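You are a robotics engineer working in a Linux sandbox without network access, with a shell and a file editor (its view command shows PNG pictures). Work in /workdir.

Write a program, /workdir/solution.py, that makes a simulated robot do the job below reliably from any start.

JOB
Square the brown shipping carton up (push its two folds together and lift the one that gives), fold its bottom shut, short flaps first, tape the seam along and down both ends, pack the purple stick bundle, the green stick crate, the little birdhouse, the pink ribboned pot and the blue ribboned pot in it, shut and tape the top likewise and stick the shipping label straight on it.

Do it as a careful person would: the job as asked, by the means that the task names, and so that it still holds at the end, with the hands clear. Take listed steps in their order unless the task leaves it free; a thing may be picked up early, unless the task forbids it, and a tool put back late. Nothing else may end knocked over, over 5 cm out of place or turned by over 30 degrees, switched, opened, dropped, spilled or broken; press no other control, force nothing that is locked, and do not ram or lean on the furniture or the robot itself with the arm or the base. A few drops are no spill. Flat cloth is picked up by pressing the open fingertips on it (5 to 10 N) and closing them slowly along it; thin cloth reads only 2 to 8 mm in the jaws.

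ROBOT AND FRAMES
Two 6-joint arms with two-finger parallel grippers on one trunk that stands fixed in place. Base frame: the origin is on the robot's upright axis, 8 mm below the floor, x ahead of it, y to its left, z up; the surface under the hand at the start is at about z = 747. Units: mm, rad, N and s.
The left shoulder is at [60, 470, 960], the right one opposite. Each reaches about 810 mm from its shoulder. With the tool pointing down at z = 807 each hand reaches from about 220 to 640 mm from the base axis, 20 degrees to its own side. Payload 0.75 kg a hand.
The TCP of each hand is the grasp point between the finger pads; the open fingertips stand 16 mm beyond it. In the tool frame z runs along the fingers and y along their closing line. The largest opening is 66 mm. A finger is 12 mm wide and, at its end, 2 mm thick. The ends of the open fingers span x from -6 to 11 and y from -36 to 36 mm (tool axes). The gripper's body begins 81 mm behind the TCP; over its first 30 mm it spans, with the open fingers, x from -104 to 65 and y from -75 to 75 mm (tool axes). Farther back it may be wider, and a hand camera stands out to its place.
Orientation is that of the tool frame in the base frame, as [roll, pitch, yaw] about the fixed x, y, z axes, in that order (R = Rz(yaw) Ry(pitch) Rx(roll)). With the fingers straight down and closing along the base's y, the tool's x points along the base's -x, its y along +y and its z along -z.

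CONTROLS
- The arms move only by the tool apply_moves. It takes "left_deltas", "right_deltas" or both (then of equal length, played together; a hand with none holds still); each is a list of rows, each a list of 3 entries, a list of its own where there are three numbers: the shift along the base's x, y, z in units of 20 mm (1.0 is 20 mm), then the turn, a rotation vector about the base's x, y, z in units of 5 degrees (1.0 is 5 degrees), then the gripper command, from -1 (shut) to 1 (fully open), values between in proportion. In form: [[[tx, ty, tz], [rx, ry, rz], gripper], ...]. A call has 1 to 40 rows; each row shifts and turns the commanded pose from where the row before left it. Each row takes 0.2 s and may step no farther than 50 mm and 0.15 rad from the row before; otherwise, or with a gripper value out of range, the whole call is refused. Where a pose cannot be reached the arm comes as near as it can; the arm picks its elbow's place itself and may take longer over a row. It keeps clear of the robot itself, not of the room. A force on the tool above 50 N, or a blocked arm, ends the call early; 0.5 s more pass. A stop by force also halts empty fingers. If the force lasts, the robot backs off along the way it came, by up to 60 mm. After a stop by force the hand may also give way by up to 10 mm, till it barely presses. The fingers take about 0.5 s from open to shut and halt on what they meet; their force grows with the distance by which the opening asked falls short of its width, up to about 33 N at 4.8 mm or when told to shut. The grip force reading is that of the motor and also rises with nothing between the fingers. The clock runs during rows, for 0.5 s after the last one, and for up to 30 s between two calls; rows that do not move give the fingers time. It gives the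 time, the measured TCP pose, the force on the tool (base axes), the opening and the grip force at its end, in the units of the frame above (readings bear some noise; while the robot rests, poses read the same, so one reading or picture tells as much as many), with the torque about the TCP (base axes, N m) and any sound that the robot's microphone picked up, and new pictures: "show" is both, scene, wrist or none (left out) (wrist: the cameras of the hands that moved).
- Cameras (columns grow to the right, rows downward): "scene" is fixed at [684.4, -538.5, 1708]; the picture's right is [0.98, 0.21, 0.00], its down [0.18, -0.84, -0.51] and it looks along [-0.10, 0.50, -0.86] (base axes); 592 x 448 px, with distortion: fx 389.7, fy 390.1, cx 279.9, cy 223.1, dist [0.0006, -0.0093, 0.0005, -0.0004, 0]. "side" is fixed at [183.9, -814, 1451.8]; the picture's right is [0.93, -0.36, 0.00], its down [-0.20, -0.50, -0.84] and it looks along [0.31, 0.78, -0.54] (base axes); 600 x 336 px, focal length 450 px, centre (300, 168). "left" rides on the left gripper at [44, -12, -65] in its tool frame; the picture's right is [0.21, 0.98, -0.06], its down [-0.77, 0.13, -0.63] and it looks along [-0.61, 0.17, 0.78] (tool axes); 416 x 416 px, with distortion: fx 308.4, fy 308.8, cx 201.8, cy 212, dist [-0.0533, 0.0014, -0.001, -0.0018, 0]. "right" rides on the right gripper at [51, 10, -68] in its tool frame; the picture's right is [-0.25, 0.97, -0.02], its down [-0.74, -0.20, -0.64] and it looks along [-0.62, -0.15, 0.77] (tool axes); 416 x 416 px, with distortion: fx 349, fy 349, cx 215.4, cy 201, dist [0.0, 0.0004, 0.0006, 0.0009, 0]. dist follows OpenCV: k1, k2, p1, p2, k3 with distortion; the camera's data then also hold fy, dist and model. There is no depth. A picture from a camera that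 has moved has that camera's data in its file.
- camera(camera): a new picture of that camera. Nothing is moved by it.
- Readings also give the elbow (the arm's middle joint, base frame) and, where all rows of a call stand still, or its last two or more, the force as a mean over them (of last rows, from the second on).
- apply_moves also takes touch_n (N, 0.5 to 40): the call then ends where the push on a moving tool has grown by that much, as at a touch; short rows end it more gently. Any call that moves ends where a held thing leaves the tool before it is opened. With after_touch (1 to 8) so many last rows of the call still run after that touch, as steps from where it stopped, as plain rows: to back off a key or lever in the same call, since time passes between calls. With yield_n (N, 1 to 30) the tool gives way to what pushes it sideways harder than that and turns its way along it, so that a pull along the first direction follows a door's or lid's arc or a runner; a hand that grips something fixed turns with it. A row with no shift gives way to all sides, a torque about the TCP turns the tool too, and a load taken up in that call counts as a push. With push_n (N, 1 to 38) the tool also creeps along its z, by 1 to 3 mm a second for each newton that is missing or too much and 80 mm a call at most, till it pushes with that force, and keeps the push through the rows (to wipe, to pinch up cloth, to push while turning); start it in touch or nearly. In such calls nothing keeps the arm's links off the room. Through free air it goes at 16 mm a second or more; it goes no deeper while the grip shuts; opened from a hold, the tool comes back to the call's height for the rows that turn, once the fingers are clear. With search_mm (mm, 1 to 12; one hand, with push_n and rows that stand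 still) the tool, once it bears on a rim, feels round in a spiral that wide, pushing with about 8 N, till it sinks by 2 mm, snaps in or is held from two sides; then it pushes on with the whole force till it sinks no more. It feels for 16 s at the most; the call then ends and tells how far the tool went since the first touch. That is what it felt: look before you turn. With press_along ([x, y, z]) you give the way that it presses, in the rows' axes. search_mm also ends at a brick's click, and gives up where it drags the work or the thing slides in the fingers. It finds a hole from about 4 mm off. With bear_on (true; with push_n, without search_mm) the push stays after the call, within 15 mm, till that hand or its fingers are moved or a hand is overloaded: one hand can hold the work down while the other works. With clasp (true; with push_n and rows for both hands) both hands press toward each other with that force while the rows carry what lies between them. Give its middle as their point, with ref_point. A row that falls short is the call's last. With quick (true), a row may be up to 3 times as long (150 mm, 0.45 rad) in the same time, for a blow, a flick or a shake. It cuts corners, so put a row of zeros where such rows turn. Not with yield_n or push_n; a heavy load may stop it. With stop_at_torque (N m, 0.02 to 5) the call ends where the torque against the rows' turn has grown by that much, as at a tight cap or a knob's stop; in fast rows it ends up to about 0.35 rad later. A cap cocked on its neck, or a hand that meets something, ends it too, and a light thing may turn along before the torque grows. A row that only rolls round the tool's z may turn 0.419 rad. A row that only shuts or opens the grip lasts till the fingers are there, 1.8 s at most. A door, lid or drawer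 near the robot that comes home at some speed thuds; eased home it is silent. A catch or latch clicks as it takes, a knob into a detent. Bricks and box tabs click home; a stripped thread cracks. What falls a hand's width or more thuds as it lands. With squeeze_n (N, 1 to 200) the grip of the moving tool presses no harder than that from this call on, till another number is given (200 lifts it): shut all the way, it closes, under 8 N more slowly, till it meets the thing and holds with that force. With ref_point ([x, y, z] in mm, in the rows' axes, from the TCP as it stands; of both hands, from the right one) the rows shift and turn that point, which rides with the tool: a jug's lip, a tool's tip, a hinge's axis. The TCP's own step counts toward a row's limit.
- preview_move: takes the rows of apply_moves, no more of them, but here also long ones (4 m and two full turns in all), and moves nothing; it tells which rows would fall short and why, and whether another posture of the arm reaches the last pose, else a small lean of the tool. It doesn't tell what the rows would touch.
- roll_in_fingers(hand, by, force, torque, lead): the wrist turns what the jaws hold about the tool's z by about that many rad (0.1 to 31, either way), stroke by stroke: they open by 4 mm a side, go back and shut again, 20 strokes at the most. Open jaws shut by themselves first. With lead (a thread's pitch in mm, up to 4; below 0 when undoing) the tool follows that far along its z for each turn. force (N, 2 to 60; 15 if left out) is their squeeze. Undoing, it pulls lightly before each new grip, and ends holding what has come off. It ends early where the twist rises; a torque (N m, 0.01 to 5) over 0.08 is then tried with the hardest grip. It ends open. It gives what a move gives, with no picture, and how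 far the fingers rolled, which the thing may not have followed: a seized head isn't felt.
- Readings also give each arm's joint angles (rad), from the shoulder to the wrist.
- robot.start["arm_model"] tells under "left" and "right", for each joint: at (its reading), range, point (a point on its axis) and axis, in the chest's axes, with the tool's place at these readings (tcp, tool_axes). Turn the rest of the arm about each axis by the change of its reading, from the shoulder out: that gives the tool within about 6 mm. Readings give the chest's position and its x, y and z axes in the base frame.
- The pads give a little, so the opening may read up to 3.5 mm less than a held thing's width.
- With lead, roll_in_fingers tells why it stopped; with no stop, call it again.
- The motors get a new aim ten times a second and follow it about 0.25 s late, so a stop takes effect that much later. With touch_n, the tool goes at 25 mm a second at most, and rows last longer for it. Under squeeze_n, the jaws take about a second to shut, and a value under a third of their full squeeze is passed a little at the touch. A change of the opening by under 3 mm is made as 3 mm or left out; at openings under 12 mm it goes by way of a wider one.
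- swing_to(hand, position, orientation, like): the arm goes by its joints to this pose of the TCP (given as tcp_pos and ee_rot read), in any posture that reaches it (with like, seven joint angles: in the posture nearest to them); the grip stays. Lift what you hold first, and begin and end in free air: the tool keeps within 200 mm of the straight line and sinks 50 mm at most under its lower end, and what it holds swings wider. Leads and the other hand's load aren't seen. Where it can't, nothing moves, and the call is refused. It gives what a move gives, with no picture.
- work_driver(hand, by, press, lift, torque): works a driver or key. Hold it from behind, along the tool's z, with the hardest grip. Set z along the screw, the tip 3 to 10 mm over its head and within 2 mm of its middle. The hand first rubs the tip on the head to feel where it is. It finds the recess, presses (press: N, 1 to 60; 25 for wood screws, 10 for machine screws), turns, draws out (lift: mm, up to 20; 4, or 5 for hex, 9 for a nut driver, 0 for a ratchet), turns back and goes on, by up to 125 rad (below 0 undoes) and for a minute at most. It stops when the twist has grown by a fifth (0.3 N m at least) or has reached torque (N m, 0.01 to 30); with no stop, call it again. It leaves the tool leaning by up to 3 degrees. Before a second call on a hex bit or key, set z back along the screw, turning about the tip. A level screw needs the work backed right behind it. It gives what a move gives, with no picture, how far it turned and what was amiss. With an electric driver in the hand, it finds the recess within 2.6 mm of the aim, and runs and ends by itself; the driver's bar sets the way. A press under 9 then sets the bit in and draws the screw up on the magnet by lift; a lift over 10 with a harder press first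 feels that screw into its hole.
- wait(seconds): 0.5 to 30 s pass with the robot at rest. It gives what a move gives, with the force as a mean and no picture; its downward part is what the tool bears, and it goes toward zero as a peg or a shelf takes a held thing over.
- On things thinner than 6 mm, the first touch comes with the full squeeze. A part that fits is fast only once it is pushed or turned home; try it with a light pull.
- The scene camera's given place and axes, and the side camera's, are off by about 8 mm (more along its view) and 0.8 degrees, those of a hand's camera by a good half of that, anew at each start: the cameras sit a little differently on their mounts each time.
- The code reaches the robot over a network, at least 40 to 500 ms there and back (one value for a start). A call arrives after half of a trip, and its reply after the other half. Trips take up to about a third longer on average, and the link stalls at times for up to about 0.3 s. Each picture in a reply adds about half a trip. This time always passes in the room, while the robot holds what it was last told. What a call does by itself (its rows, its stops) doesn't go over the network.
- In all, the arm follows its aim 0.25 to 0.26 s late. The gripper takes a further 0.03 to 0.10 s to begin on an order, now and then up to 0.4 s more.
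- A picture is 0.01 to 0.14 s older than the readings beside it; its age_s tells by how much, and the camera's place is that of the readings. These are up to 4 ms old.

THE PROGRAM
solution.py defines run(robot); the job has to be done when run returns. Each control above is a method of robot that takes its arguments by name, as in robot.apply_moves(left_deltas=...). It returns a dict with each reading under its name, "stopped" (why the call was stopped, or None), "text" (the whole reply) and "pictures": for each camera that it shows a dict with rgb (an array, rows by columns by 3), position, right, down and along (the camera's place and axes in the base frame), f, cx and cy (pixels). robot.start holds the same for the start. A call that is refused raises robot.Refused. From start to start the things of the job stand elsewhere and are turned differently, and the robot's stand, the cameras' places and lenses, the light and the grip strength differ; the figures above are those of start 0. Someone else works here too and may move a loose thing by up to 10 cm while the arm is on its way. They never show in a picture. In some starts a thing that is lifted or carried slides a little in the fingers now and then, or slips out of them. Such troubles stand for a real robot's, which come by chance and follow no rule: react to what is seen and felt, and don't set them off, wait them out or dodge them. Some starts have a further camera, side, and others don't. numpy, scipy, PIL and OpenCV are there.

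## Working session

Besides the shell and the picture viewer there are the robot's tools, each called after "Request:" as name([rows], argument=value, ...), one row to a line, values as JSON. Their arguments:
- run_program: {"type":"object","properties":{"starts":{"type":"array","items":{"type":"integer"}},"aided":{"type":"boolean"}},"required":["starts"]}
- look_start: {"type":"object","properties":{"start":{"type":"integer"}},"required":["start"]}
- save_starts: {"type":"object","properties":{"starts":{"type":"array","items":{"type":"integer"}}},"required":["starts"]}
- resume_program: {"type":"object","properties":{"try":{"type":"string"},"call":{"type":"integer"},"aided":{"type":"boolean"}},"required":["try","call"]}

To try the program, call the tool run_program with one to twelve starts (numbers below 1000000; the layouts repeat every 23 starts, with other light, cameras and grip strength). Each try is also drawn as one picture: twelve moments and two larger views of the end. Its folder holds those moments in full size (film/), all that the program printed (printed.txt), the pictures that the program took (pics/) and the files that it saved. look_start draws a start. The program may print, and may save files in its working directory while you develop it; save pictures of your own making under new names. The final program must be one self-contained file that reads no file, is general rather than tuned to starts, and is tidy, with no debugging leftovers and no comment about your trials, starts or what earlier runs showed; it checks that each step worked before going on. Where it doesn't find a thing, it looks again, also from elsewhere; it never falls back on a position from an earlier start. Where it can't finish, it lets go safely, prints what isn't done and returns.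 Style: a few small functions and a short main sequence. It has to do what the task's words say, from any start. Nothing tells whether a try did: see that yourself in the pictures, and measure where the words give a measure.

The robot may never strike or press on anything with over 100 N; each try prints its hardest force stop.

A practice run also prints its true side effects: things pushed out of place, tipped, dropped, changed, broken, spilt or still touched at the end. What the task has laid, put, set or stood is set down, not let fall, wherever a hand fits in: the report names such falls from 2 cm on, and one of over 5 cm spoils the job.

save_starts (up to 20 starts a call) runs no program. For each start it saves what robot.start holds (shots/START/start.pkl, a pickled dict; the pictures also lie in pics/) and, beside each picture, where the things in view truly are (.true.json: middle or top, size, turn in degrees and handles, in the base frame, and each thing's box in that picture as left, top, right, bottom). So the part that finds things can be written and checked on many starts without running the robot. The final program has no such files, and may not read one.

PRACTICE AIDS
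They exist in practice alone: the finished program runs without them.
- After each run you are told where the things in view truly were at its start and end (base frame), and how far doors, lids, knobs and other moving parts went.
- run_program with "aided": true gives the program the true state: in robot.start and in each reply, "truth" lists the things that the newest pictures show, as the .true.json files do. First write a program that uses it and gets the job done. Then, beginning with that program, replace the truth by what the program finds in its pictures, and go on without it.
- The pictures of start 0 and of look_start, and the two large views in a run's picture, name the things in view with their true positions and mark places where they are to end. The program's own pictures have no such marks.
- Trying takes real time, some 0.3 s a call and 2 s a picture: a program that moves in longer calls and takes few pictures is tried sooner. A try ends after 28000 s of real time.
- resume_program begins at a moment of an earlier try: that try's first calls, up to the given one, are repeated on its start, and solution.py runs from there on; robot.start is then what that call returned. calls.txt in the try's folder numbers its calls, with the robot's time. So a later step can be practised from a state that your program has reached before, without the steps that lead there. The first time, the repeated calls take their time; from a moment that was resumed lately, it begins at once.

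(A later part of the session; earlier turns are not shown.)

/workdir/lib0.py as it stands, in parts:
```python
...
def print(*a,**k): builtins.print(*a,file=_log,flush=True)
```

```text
truly, at the start (base frame, mm): brown shipping carton middle [439.0, -19.0, 734.0], turned -89.0 degrees; purple stick bundle middle [437.0, 184.0, 744.0], turned 126.0 degrees; brown shipping carton inside top [394.0, -19.0, 821.0], turned -89.0 degrees; green stick crate middle [398.0, 299.0, 748.0], turned 15.0 degrees; little birdhouse middle [543.0, 166.0, 763.0], turned 143.0 degrees; pink ribboned pot middle [657.0, 174.0, 763.0], turned -171.0 degrees; blue ribboned pot middle [551.0, 295.0, 763.0], turned -49.0 degrees; shipping label middle [634.0, -390.0, 807.0], turned -94.0 degrees; brown shipping carton back bottom flap middle [347.0, -190.0, 744.0], turned to 0.0 degrees (shut 90.0, open 0.0); brown shipping carton front bottom flap middle [345.0, -20.0, 734.0], turned to 0.0 degrees (shut 90.0, open 0.0); brown shipping carton left bottom flap middle [348.0, 16.0, 741.0], turned to 0.0 degrees (shut 90.0, open 0.0); brown shipping carton back wall middle [441.0, -188.0, 744.0], turned to 178.0 degrees (shut 90.0, open 0.0); brown shipping carton left wall middle [438.0, 17.0, 741.0], turned to 2.0 degrees (shut 90.0, open 0.0); brown shipping carton back top flap middle [534.0, -187.0, 744.0], turned to 0.0 degrees (shut 90.0, open 0.0); brown shipping carton front top flap middle [532.0, -17.0, 734.0], turned to 0.0 degrees (shut 90.0, open 0.0); brown shipping carton left top flap middle [528.0, 18.0, 741.0], turned to 0.0 degrees (shut 90.0, open 0.0)
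truly, at the end (base frame, mm): brown shipping carton middle [441.0, 13.0, 785.0], turned -43.0 degrees; purple stick bundle middle [343.0, -13.0, 751.0], turned 135.0 degrees; brown shipping carton inside top [381.0, -50.0, 740.0], turned -43.0 degrees; pink ribboned pot middle [407.0, -121.0, 770.0], turned 139.0 degrees; blue ribboned pot middle [318.0, -57.0, 770.0], turned -24.0 degrees; shipping label middle [347.0, -77.0, 837.0], turned 47.0 degrees; red tape gun middle [425.0, -384.0, 761.0], turned -14.0 degrees; teal satin reel middle [395.0, -628.0, 740.0], turned -95.0 degrees; brown shipping carton back top flap middle [353.0, -84.0, 835.0], turned to 90.1 degrees (shut 90.0, open 0.0); brown shipping carton back wall middle [323.0, -115.0, 785.0], turned to 90.9 degrees (shut 90.0, open 0.0); brown shipping carton right top flap middle [439.0, -105.0, 832.0], turned to 89.8 degrees (shut 90.0, open 0.0); orange satin reel middle [394.0, -706.0, 740.0], turned -95.0 degrees
truly, parts that move: brown shipping carton back bottom flap turns from 90 (shut) to 0 (open) degrees: 0 at the start, -4.3 to 90.3 on the way, 90 at the end; brown shipping carton front bottom flap turns from 90 (shut) to 0 (open) degrees: 0 at the start, 0 to 90.3 on the way, 90 at the end; brown shipping carton left bottom flap turns from 90 (shut) to 0 (open) degrees: 0 at the start, -0.7 to 94.1 on the way, 89.7 at the end; brown shipping carton back wall turns from 90 (shut) to 0 (open) degrees: 178 at the start, 90.7 to 178 on the way, 90.9 at the end; brown shipping carton left wall turns from 90 (shut) to 0 (open) degrees: 2 at the start, 2 to 89.3 on the way, 89.1 at the end; brown shipping carton back top flap turns from 90 (shut) to 0 (open) degrees: 0 at the start, -80.9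 to 90.3 on the way, 90.1 at the end; brown shipping carton front top flap turns from 90 (shut) to 0 (open) degrees: 0 at the start, -81.4 to 90.3 on the way, 90.1 at the end; brown shipping carton left top flap turns from 90 (shut) to 0 (open) degrees: 0 at the start, -74 to 91.8 on the way, 89.8 at the end
The carton is packed, taped and labelled.

start 143: the program ran to its end; ended at 2294 s after 1089 calls; force stops 0; side effects: none; picture: runs/169_start143/film.png
truly, at the start (base frame, mm): brown shipping carton middle [429.0, 104.0, 733.0], turned -90.0 degrees; purple stick bundle middle [643.0, 147.0, 743.0], turned -100.0 degrees; brown shipping carton inside top [384.0, 105.0, 820.0], turned -90.0 degrees; green stick crate middle [353.0, 312.0, 747.0], turned 9.0 degrees; little birdhouse middle [646.0, 320.0, 762.0], turned -153.0 degrees; pink ribboned pot middle [451.0, 269.0, 762.0], turned 93.0 degrees; blue ribboned pot middle [411.0, 410.0, 762.0], turned -10.0 degrees; shipping label middle [690.0, -313.0, 806.0], turned -88.0 degrees; brown shipping carton back bottom flap middle [334.0, -65.0, 743.0], turned to 0.0 degrees (shut 90.0, open 0.0); brown shipping carton right bottom flap middle [338.0, -100.0, 736.0], turned to -0.0 degrees (shut 90.0, open 0.0); brown shipping carton back wall middle [428.0, -65.0, 743.0], turned to 178.0 degrees (shut 90.0, open 0.0); brown shipping carton front bottom flap middle [335.0, 105.0, 733.0], turned to 0.0 degrees (shut 90.0, open 0.0); brown shipping carton right wall middle [428.0, -101.0, 736.0], turned to 2.0 degrees (shut 90.0, open 0.0); brown shipping carton left bottom flap middle [339.0, 140.0, 740.0], turned to 0.0 degrees (shut 90.0, open 0.0); brown shipping carton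 left wall middle [429.0, 140.0, 740.0], turned to 2.0 degrees (shut 90.0, open 0.0); brown shipping carton back top flap middle [522.0, -66.0, 743.0], turned to 0.0 degrees (shut 90.0, open 0.0)
truly, at the end (base frame, mm): brown shipping carton middle [458.0, 25.0, 784.0], turned -40.0 degrees; purple stick bundle middle [415.0, -100.0, 750.0], turned -72.0 degrees; brown shipping carton inside top [402.0, -41.0, 739.0], turned -40.0 degrees; green stick crate middle [381.0, 7.0, 754.0], turned -117.0 degrees; little birdhouse middle [333.0, -46.0, 769.0], turned 138.0 degrees; pink ribboned pot middle [466.0, -97.0, 769.0], turned -7.0 degrees; blue ribboned pot middle [441.0, -13.0, 765.0], turned 11.0 degrees; shipping label middle [370.0, -59.0, 836.0], turned 51.0 degrees; red tape gun middle [453.0, -311.0, 760.0], turned -31.0 degrees; teal satin reel middle [485.0, -522.0, 739.0], turned -88.0 degrees; orange satin reel middle [493.0, -600.0, 739.0], turned -88.0 degrees; brown shipping carton back top flap middle [377.0, -77.0, 834.0], turned to 90.1 degrees (shut 90.0, open 0.0); brown shipping carton back wall middle [349.0, -110.0, 784.0], turned to 91.3 degrees (shut 90.0, open 0.0); brown shipping carton right top flap middle [463.0, -94.0, 830.0], turned to 89.9 degrees (shut 90.0, open 0.0)
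truly, parts that move: brown shipping carton back bottom flap turns from 90 (shut) to 0 (open) degrees: 0 at the start, -3.8 to 90.3 on the way, 90 at the end; brown shipping carton right bottom flap turns from 90 (shut) to 0 (open) degrees: -0 at the start, -0 to 99 on the way, 89.7 at the end; brown shipping carton back wall turns from 90 (shut) to 0 (open) degrees: 178 at the start, 91.1 to 178 on the way, 91.3 at the end; brown shipping carton front bottom flap turns from 90 (shut) to 0 (open) degrees: 0 at the start, -0.1 to 90.3 on the way, 90 at the end; brown shipping carton right wall turns from 90 (shut) to 0 (open) degrees: 2 at the start, 2 to 88.7 on the way, 88.7 at the end; brown shipping carton left bottom flap turns from 90 (shut) to 0 (open) degrees: 0 at the start, -0.6 to 96.1 on the way, 89.7 at the end; brown shipping carton left wall turns from 90 (shut) to 0 (open) degrees: 2 at the start, 2 to 88.9 on the way, 88.7 at the end; brown shipping carton back top flap turns from 90 (shut) to 0 (open) degrees: 0 at the start, -83.4 to 90.3 on the way, 90.1 at the end
The carton is packed, taped and labelled.

start 144: the program ran to its end; ended at 3249 s after 1379 calls; force stops 0; side effects: none; picture: runs/169_start144/film.png
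truly, at the start (base frame, mm): brown shipping carton middle [394.0, -118.0, 735.0], turned -81.0 degrees; purple stick bundle middle [375.0, 45.0, 746.0], turned -174.0 degrees; brown shipping carton inside top [350.0, -125.0, 822.0], turned -81.0 degrees; green stick crate middle [484.0, 112.0, 750.0], turned 178.0 degrees; little birdhouse middle [602.0, 25.0, 765.0], turned -90.0 degrees; pink ribboned pot middle [617.0, 179.0, 764.0], turned 133.0 degrees; blue ribboned pot middle [606.0, -208.0, 764.0], turned -114.0 degrees; shipping label middle [651.0, -456.0, 809.0], turned -107.0 degrees; brown shipping carton back wall middle [419.0, -286.0, 745.0], turned to 178.0 degrees (shut 90.0, open 0.0); brown shipping carton back top flap middle [512.0, -272.0, 745.0], turned to 0.0 degrees (shut 90.0, open 0.0); brown shipping carton back bottom flap middle [326.0, -300.0, 745.0], turned to 0.0 degrees (shut 90.0, open 0.0); red tape gun middle [382.0, -518.0, 763.0], turned -17.0 degrees; label feeder middle [676.0, -464.0, 771.0], turned -107.0 degrees; brown shipping carton front top flap middle [487.0, -104.0, 735.0], turned to 0.0 degrees (shut 90.0, open 0.0); brown shipping carton front bottom flap middle [301.0, -132.0, 735.0], turned to 0.0 degrees (shut 90.0, open 0.0); brown shipping carton left wall middle [389.0, -83.0, 742.0], turned to 2.0 degrees (shut 90.0, open 0.0)
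truly, at the end (base frame, mm): brown shipping carton middle [451.0, 12.0, 786.0], turned -39.0 degrees; purple stick bundle middle [417.0, -102.0, 753.0], turned 97.0 degrees; brown shipping carton inside top [397.0, -55.0, 742.0], turned -39.0 degrees; green stick crate middle [352.0, -37.0, 757.0], turned -175.0 degrees; little birdhouse middle [476.0, -71.0, 772.0], turned -98.0 degrees; pink ribboned pot middle [368.0, -91.0, 768.0], turned 24.0 degrees; shipping label middle [372.0, -91.0, 839.0], turned 52.0 degrees; red tape gun middle [386.0, -519.0, 763.0], turned -28.0 degrees; brown shipping carton back top flap middle [372.0, -92.0, 837.0], turned to 90.2 degrees (shut 90.0, open 0.0); brown shipping carton back wall middle [345.0, -125.0, 786.0], turned to 91.4 degrees (shut 90.0, open 0.0); brown shipping carton right top flap middle [459.0, -107.0, 833.0], turned to 89.9 degrees (shut 90.0, open 0.0)
truly, parts that move: brown shipping carton back wall turns from 90 (shut) to 0 (open) degrees: 178 at the start, 91.3 to 178 on the way, 91.4 at the end; brown shipping carton back top flap turns from 90 (shut) to 0 (open) degrees: 0 at the start, -81.2 to 90.3 on the way, 90.2 at the end; brown shipping carton back bottom flap turns from 90 (shut) to 0 (open) degrees: 0 at the start, -4.4 to 90.3 on the way, 90 at the end; brown shipping carton front top flap turns from 90 (shut) to 0 (open) degrees: 0 at the start, -86.1 to 90.3 on the way, 90.1 at the end; brown shipping carton front bottom flap turns from 90 (shut) to 0 (open) degrees: 0 at the start, -0.3 to 90.3 on the way, 90 at the end; brown shipping carton left wall turns from 90 (shut) to 0 (open) degrees: 2 at the start, 2 to 88.7 on the way, 88.6 at the end; brown shipping carton left top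 flap turns from 90 (shut) to 0 (open) degrees: 0 at the start, -80.2 to 98.3 on the way, 89.9 at the end; brown shipping carton left bottom flap turns from 90 (shut) to 0 (open) degrees: 0 at the start, -0.7 to 98.8 on the way, 89.7 at the end
The carton is packed, taped and labelled.

start 145: the program ran to its end; ended at 2537 s after 1161 calls; force stops 0; side effects: none; picture: runs/169_start145/film.png
truly, at the start (base frame, mm): brown shipping carton middle [428.0, 75.0, 735.0], turned -85.0 degrees; purple stick bundle middle [338.0, 268.0, 745.0], turned -67.0 degrees; brown shipping carton inside top [383.0, 71.0, 821.0], turned -85.0 degrees; green stick crate middle [441.0, 288.0, 749.0], turned 172.0 degrees; little birdhouse middle [619.0, 356.0, 764.0], turned -35.0 degrees; pink ribboned pot middle [545.0, 378.0, 763.0], turned -1.0 degrees; blue ribboned pot middle [417.0, 375.0, 763.0], turned -140.0 degrees; shipping label middle [727.0, -279.0, 808.0], turned -89.0 degrees; brown shipping carton front bottom flap middle [334.0, 67.0, 735.0], turned to 0.0 degrees (shut 90.0, open 0.0); brown shipping carton back bottom flap middle [349.0, -103.0, 744.0], turned to 0.0 degrees (shut 90.0, open 0.0); brown shipping carton left bottom flap middle [335.0, 102.0, 741.0], turned to 0.0 degrees (shut 90.0, open 0.0); brown shipping carton back wall middle [442.0, -95.0, 744.0], turned to 178.0 degrees (shut 90.0, open 0.0); brown shipping carton left wall middle [425.0, 110.0, 741.0], turned to 2.0 degrees (shut 90.0, open 0.0); brown shipping carton front top flap middle [521.0, 83.0, 735.0], turned to 0.0 degrees (shut 90.0, open 0.0); brown shipping carton back top flap middle [536.0, -87.0, 744.0], turned to 0.0 degrees (shut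 90.0, open 0.0); brown shipping carton left top flap middle [514.0, 117.0, 741.0], turned to 0.0 degrees (shut 90.0, open 0.0)
truly, at the end (base frame, mm): brown shipping carton middle [446.0, 28.0, 785.0], turned -41.0 degrees; purple stick bundle middle [407.0, -92.0, 752.0], turned -73.0 degrees; brown shipping carton inside top [389.0, -38.0, 741.0], turned -41.0 degrees; green stick crate middle [368.0, 12.0, 756.0], turned 62.0 degrees; little birdhouse middle [318.0, -42.0, 771.0], turned -132.0 degrees; pink ribboned pot middle [455.0, -92.0, 771.0], turned -83.0 degrees; blue ribboned pot middle [432.0, -6.0, 769.0], turned -120.0 degrees; shipping label middle [360.0, -67.0, 838.0], turned 49.0 degrees; teal satin reel middle [460.0, -522.0, 741.0], turned -88.0 degrees; red tape gun middle [485.0, -293.0, 762.0], turned -8.0 degrees; orange satin reel middle [468.0, -600.0, 741.0], turned -88.0 degrees; brown shipping carton back top flap middle [362.0, -72.0, 836.0], turned to 90.2 degrees (shut 90.0, open 0.0); brown shipping carton back wall middle [334.0, -105.0, 785.0], turned to 91.1 degrees (shut 90.0, open 0.0)
truly, parts that move: brown shipping carton front bottom flap turns from 90 (shut) to 0 (open) degrees: 0 at the start, 0 to 90.3 on the way, 90 at the end; brown shipping carton back bottom flap turns from 90 (shut) to 0 (open) degrees: 0 at the start, -4.1 to 90.3 on the way, 90 at the end; brown shipping carton left bottom flap turns from 90 (shut) to 0 (open) degrees: 0 at the start, -0.1 to 93.6 on the way, 89.7 at the end; brown shipping carton back wall turns from 90 (shut) to 0 (open) degrees: 178 at the start, 90.8 to 178 on the way, 91.1 at the end; brown shipping carton left wall turns from 90 (shut) to 0 (open) degrees: 2 at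 the start, 2 to 89.2 on the way, 88.9 at the end; brown shipping carton front top flap turns from 90 (shut) to 0 (open) degrees: 0 at the start, -80.8 to 90.3 on the way, 90.1 at the end; brown shipping carton back top flap turns from 90 (shut) to 0 (open) degrees: 0 at the start, -82.4 to 90.3 on the way, 90.2 at the end; brown shipping carton left top flap turns from 90 (shut) to 0 (open) degrees: 0 at the start, -75.6 to 95.6 on the way, 89.9 at the end
The carton is packed, taped and labelled.

start 146: the program ran to its end; ended at 2266 s after 1096 calls; force stops 0; side effects: none; picture: runs/169_start146/film.png
truly, at the start (base frame, mm): brown shipping carton middle [468.0, 18.0, 741.0], turned -109.0 degrees; purple stick bundle middle [356.0, 221.0, 751.0], turned -153.0 degrees; brown shipping carton inside top [426.0, 33.0, 827.0], turned -109.0 degrees; green stick crate middle [577.0, 160.0, 755.0], turned 60.0 degrees; little birdhouse middle [522.0, 294.0, 770.0], turned -19.0 degrees; pink ribboned pot middle [514.0, 184.0, 769.0], turned -129.0 degrees; blue ribboned pot middle [291.0, 124.0, 769.0], turned -174.0 degrees; shipping label middle [684.0, -390.0, 814.0], turned -89.0 degrees; brown shipping carton back bottom flap middle [323.0, -111.0, 751.0], turned to 0.0 degrees (shut 90.0, open 0.0); brown shipping carton back wall middle [411.0, -142.0, 751.0], turned to 178.0 degrees (shut 90.0, open 0.0); brown shipping carton front bottom flap middle [379.0, 49.0, 741.0], turned to 0.0 degrees (shut 90.0, open 0.0); brown shipping carton left bottom flap middle [395.0, 81.0, 748.0], turned to 0.0 degrees (shut 90.0, open 0.0); brown shipping carton back top flap middle [500.0, -173.0, 751.0], turned to 0.0 degrees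 (shut 90.0, open 0.0); brown shipping carton left wall middle [480.0, 51.0, 748.0], turned to 2.0 degrees (shut 90.0, open 0.0); brown shipping carton front top flap middle [556.0, -13.0, 741.0], turned to 0.0 degrees (shut 90.0, open 0.0); brown shipping carton left top flap middle [564.0, 21.0, 748.0], turned to 0.0 degrees (shut 90.0, open 0.0)
truly, at the end (base frame, mm): brown shipping carton middle [450.0, 16.0, 791.0], turned -42.0 degrees; purple stick bundle middle [379.0, -57.0, 756.0], turned -102.0 degrees; brown shipping carton inside top [391.0, -48.0, 747.0], turned -42.0 degrees; green stick crate middle [441.0, -62.0, 762.0], turned 169.0 degrees; little birdhouse middle [332.0, 14.0, 777.0], turned -43.0 degrees; pink ribboned pot middle [320.0, -51.0, 777.0], turned -87.0 degrees; blue ribboned pot middle [419.0, -120.0, 777.0], turned -124.0 degrees; shipping label middle [359.0, -72.0, 844.0], turned 48.0 degrees; red tape gun middle [474.0, -362.0, 768.0], turned -7.0 degrees; teal satin reel middle [356.0, -606.0, 747.0], turned -74.0 degrees; brown shipping carton back top flap middle [363.0, -82.0, 842.0], turned to 90.2 degrees (shut 90.0, open 0.0); brown shipping carton back wall middle [334.0, -113.0, 791.0], turned to 90.6 degrees (shut 90.0, open 0.0); brown shipping carton right top flap middle [450.0, -102.0, 838.0], turned to 89.9 degrees (shut 90.0, open 0.0); orange satin reel middle [402.0, -703.0, 747.0], turned -90.0 degrees
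truly, parts that move: brown shipping carton back bottom flap turns from 90 (shut) to 0 (open) degrees: 0 at the start, -3.9 to 90.3 on the way, 90 at the end; brown shipping carton back wall turns from 90 (shut) to 0 (open) degrees: 178 at the start, 90.6 to 178 on the way, 90.6 at the end; brown shipping carton front bottom flap turns from 90 (shut) to 0 (open) degrees: 0 at the start, 0 to 90.3 on the way, 90 at the end; brown shipping carton left bottom flap turns from 90 (shut) to 0 (open) degrees: 0 at the start, 0 to 100.1 on the way, 89.7 at the end; brown shipping carton back top flap turns from 90 (shut) to 0 (open) degrees: 0 at the start, -83.1 to 90.3 on the way, 90.2 at the end; brown shipping carton left wall turns from 90 (shut) to 0 (open) degrees: 2 at the start, 2 to 89.4 on the way, 89.4 at the end; brown shipping carton front top flap turns from 90 (shut) to 0 (open) degrees: 0 at the start, -84.6 to 90.3 on the way, 90.2 at the end; brown shipping carton left top flap turns from 90 (shut) to 0 (open) degrees: 0 at the start, -78 to 96.1 on the way, 89.9 at the end
The carton is packed, taped and labelled.

start 147: the program ran to its end; ended at 2408 s after 1212 calls; force stops 0; side effects: none; picture: runs/169_start147/film.png
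truly, at the start (base frame, mm): brown shipping carton middle [428.0, -76.0, 740.0], turned -80.0 degrees; purple stick bundle middle [654.0, -129.0, 750.0], turned 3.0 degrees; brown shipping carton inside top [384.0, -83.0, 827.0], turned -80.0 degrees; green stick crate middle [449.0, 122.0, 754.0], turned -139.0 degrees; little birdhouse middle [482.0, 278.0, 769.0], turned -1.0 degrees; pink ribboned pot middle [349.0, 119.0, 769.0], turned 18.0 degrees; blue ribboned pot middle [621.0, 177.0, 769.0], turned -132.0 degrees; shipping label middle [717.0, -431.0, 814.0], turned -98.0 degrees; brown shipping carton back bottom flap middle [366.0, -259.0, 750.0], turned to 0.0 degrees (shut 90.0, open 0.0); brown shipping carton back wall middle [458.0, -243.0, 750.0], turned to 178.0 degrees (shut 90.0, open 0.0); brown shipping carton front bottom flap middle [336.0, -92.0, 740.0], turned to 0.0 degrees (shut 90.0, open 0.0); brown shipping carton left bottom flap middle [334.0, -57.0, 747.0], turned to 0.0 degrees (shut 90.0, open 0.0); brown shipping carton left wall middle [422.0, -41.0, 747.0], turned to 2.0 degrees (shut 90.0, open 0.0); brown shipping carton back top flap middle [550.0, -226.0, 750.0], turned to 0.0 degrees (shut 90.0, open 0.0); brown shipping carton front top flap middle [521.0, -59.0, 740.0], turned to 0.0 degrees (shut 90.0, open 0.0); brown shipping carton left top flap middle [511.0, -25.0, 747.0], turned to 0.0 degrees (shut 90.0, open 0.0)
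truly, at the end (base frame, mm): brown shipping carton middle [455.0, 14.0, 791.0], turned -43.0 degrees; purple stick bundle middle [355.0, -16.0, 757.0], turned 137.0 degrees; brown shipping carton inside top [396.0, -50.0, 746.0], turned -43.0 degrees; green stick crate middle [447.0, -67.0, 761.0], turned -13.0 degrees; little birdhouse middle [327.0, -53.0, 776.0], turned 48.0 degrees; pink ribboned pot middle [398.0, 10.0, 776.0], turned 147.0 degrees; blue ribboned pot middle [423.0, -126.0, 776.0], turned 140.0 degrees; shipping label middle [363.0, -78.0, 843.0], turned 48.0 degrees; red tape gun middle [472.0, -440.0, 767.0], turned -19.0 degrees; brown shipping carton back top flap middle [368.0, -83.0, 841.0], turned to 90.2 degrees (shut 90.0, open 0.0); brown shipping carton back wall middle [339.0, -115.0, 791.0], turned to 90.9 degrees (shut 90.0, open 0.0); brown shipping carton right top flap middle [454.0, -104.0, 838.0], turned to 89.9 degrees (shut 90.0, open 0.0)
truly, parts that move: brown shipping carton back bottom flap turns from 90 (shut) to 0 (open) degrees: 0 at the start, -4.9 to 90.3 on the way, 90 at the end; brown shipping carton back wall turns from 90 (shut) to 0 (open) degrees: 178 at the start, 90.8 to 178 on the way, 90.9 at the end; brown shipping carton front bottom flap turns from 90 (shut) to 0 (open) degrees: 0 at the start, 0 to 90.3 on the way, 90 at the end; brown shipping carton left bottom flap turns from 90 (shut) to 0 (open) degrees: 0 at the start, 0 to 97.1 on the way, 89.7 at the end; brown shipping carton left wall turns from 90 (shut) to 0 (open) degrees: 2 at the start, 2 to 89.2 on the way, 89.1 at the end; brown shipping carton back top flap turns from 90 (shut) to 0 (open) degrees: 0 at the start, -82.1 to 90.3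 on the way, 90.2 at the end; brown shipping carton front top flap turns from 90 (shut) to 0 (open) degrees: 0 at the start, -83.9 to 90.3 on the way, 90.1 at the end; brown shipping carton left top flap turns from 90 (shut) to 0 (open) degrees: 0 at the start, -77.7 to 94.9 on the way, 89.9 at the end
The carton is packed, taped and labelled.
```

```bash
cd /workdir; ls runs | grep '^169'; ls runs/169_start136; ls runs/169_start136/film; ls runs/169_start136/pics | tail -20; cmp final.py solution.py && echo same; cat mont.py
```

```text
169_start136
169_start137
169_start138
169_start139
169_start140
169_start141
169_start142
169_start143
169_start144
169_start145
169_start146
169_start147
calls.txt
film
film.png
pics
printed.txt
solution.py
00_0s.png
01_54s.png
02_103s.png
03_187s.png
04_325s.png
05_520s.png
06_722s.png
07_1007s.png
08_1267s.png
09_1568s.png
10_1830s.png
11_2241s.png
913_right.json
913_right.png
917_right.json
917_right.png
922_left.json
922_left.png
924_right.json
924_right.png
932_left.json
932_left.png
939_left.json
939_left.png
974_right.json
974_right.png
978_right.json
978_right.png
982_right.json
982_right.png
996_left.json
996_left.png
same
import sys,cv2,numpy as np
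def mont(files,cols,out,scale=1.0,label=True):
    ims=[]
    for f in files:
        im=cv2.imread(f) if isinstance(f,str) else f
        im=cv2.resize(im,None,fx=scale,fy=scale,interpolation=cv2.INTER_CUBIC if scale>1 else cv2.INTER_AREA)
        if label and isinstance(f,str): cv2.putText(im,f[-28:],(3,12),0,0.4,(0,255,255),1)
        ims.append(im)
    h=max(i.shape[0] for i in ims);w=max(i.shape[1] for i in ims)
    rows=(len(ims)+cols-1)//cols
    M=np.zeros((rows*h,cols*w,3),np.uint8)
    for k,i in enumerate(ims): M[k//cols*h:k//cols*h+i.shape[0],k%cols*w:k%cols*w+i.shape[1]]=i
    cv2.imwrite(out,M)
if __name__=='__main__':
    mont(sys.argv[4:],int(sys.argv[2]),sys.argv[1],float(sys.argv[3]))
```

View /workdir/runs/169_start136/film.png

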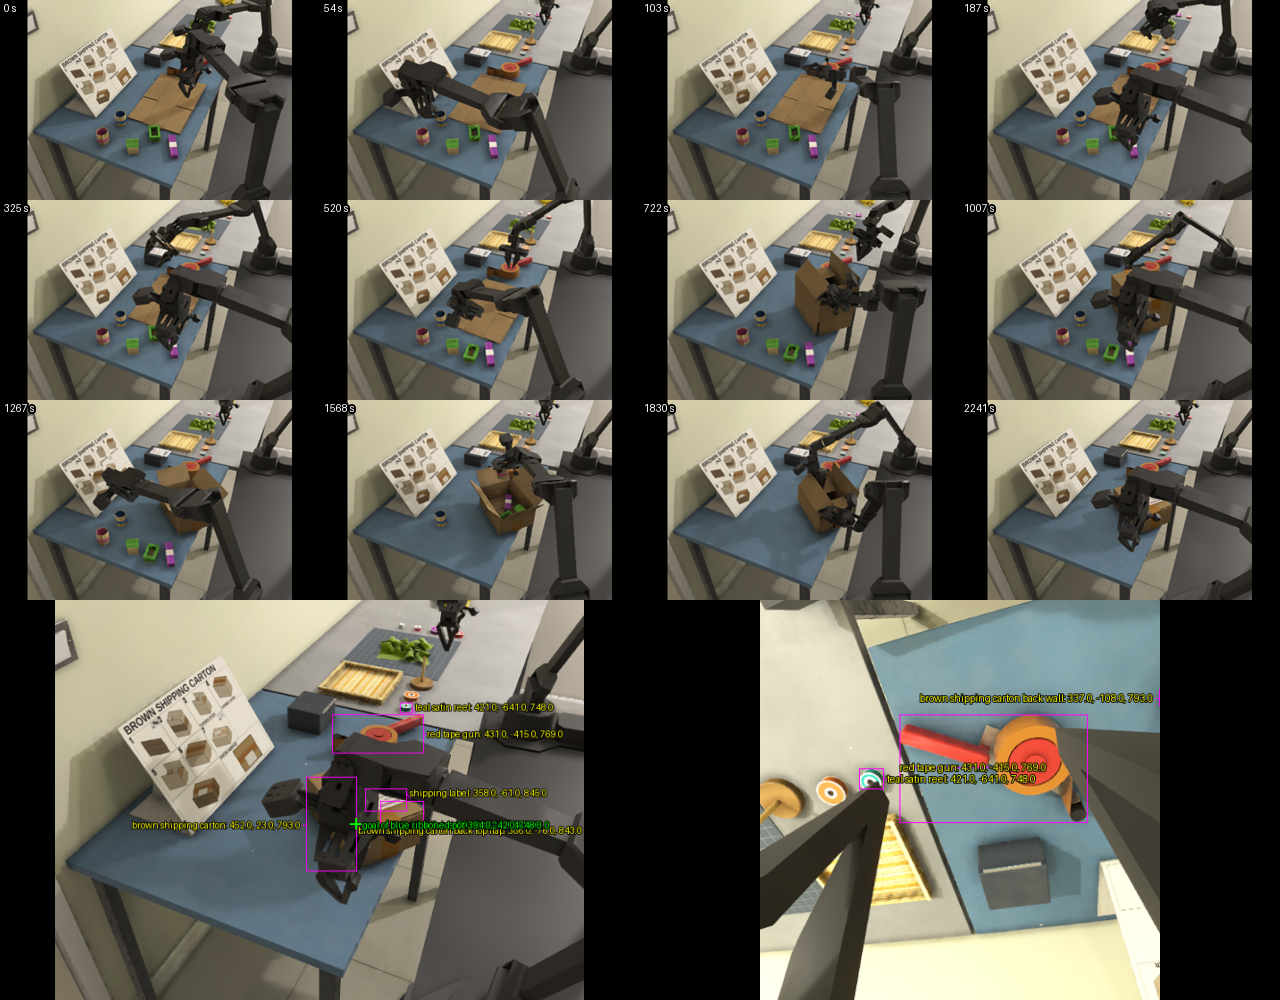

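```bash
cd /workdir; python3 -c "
import cv2
print(cv2.imread('runs/169_start136/film.png').shape, cv2.imread('runs/169_start136/film/11_2241s.png').shape)"; for s in $(seq 136 147); do echo $s $(wc -l < runs/169_start$s/calls.txt) $(tail -1 runs/169_start$s/calls.txt | cut -c1-80); done; cat runs/169_start136/printed.txt
```

```text
(1000, 1280, 3) (400, 640, 3)
136 1062 1062 2241.1 s apply_moves
137 1114 1114 2326.0 s apply_moves
138 1088 1088 2588.5 s apply_moves
139 1046 1046 2265.4 s apply_moves
140 1086 1086 2517.3 s apply_moves
141 1231 1231 2704.2 s apply_moves
142 1165 1165 2742.3 s apply_moves
143 1089 1089 2293.8 s apply_moves
144 1379 1379 3249.0 s apply_moves
145 1161 1161 2536.7 s apply_moves
146 1096 1096 2266.0 s apply_moves
147 1212 1212 2408.4 s apply_moves
The carton is packed, taped and labelled.
```

```bash
cd /workdir; for s in $(seq 136 147); do echo $s $(ls runs/169_start$s/pics/*.png | xargs -n1 basename | sort -n | tail -8 | tr '\n' ' '); done; F=""; for s in $(seq 136 147); do f=$(ls runs/169_start$s/pics/*.png | xargs -n1 basename | sort -n | tail -1); F="$F runs/169_start$s/pics/$f"; done; python3 mont.py tmp/m.png 4 0.9 $F
```

```text
136 1062_left.png 1066_right.png 1069_right.png 1078_right.png 1110_left.png 1114_left.png 1118_right.png 1121_right.png
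137 1111_left.png 1115_right.png 1118_right.png 1129_right.png 1162_left.png 1166_left.png 1170_right.png 1173_right.png
138 1074_right.png 1078_right.png 1092_right.png 1098_right.png 1132_left.png 1136_left.png 1139_right.png 1142_right.png
139 1034_left.png 1038_right.png 1042_right.png 1056_right.png 1093_left.png 1097_left.png 1103_right.png 1106_right.png
140 1101_right.png 1110_left.png 1116_left.png 1119_left.png 1123_right.png 1130_right.png 1134_right.png 1150_right.png
141 1225_left.png 1229_right.png 1232_right.png 1246_right.png 1281_left.png 1287_left.png 1291_right.png 1294_right.png
142 1155_right.png 1159_right.png 1169_right.png 1174_right.png 1214_left.png 1217_left.png 1224_right.png 1227_right.png
143 1079_left.png 1082_right.png 1085_right.png 1098_right.png 1132_left.png 1135_left.png 1139_right.png 1145_right.png
144 1370_right.png 1373_right.png 1386_right.png 1393_right.png 1434_left.png 1438_left.png 1442_right.png 1445_right.png
145 1147_right.png 1150_right.png 1162_right.png 1170_right.png 1207_left.png 1210_left.png 1213_right.png 1218_right.png
146 1089_left.png 1093_right.png 1096_right.png 1111_right.png 1143_left.png 1148_left.png 1152_right.png 1155_right.png
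147 1194_right.png 1197_right.png 1208_right.png 1216_right.png 1258_left.png 1263_left.png 1267_right.png 1270_right.png
```

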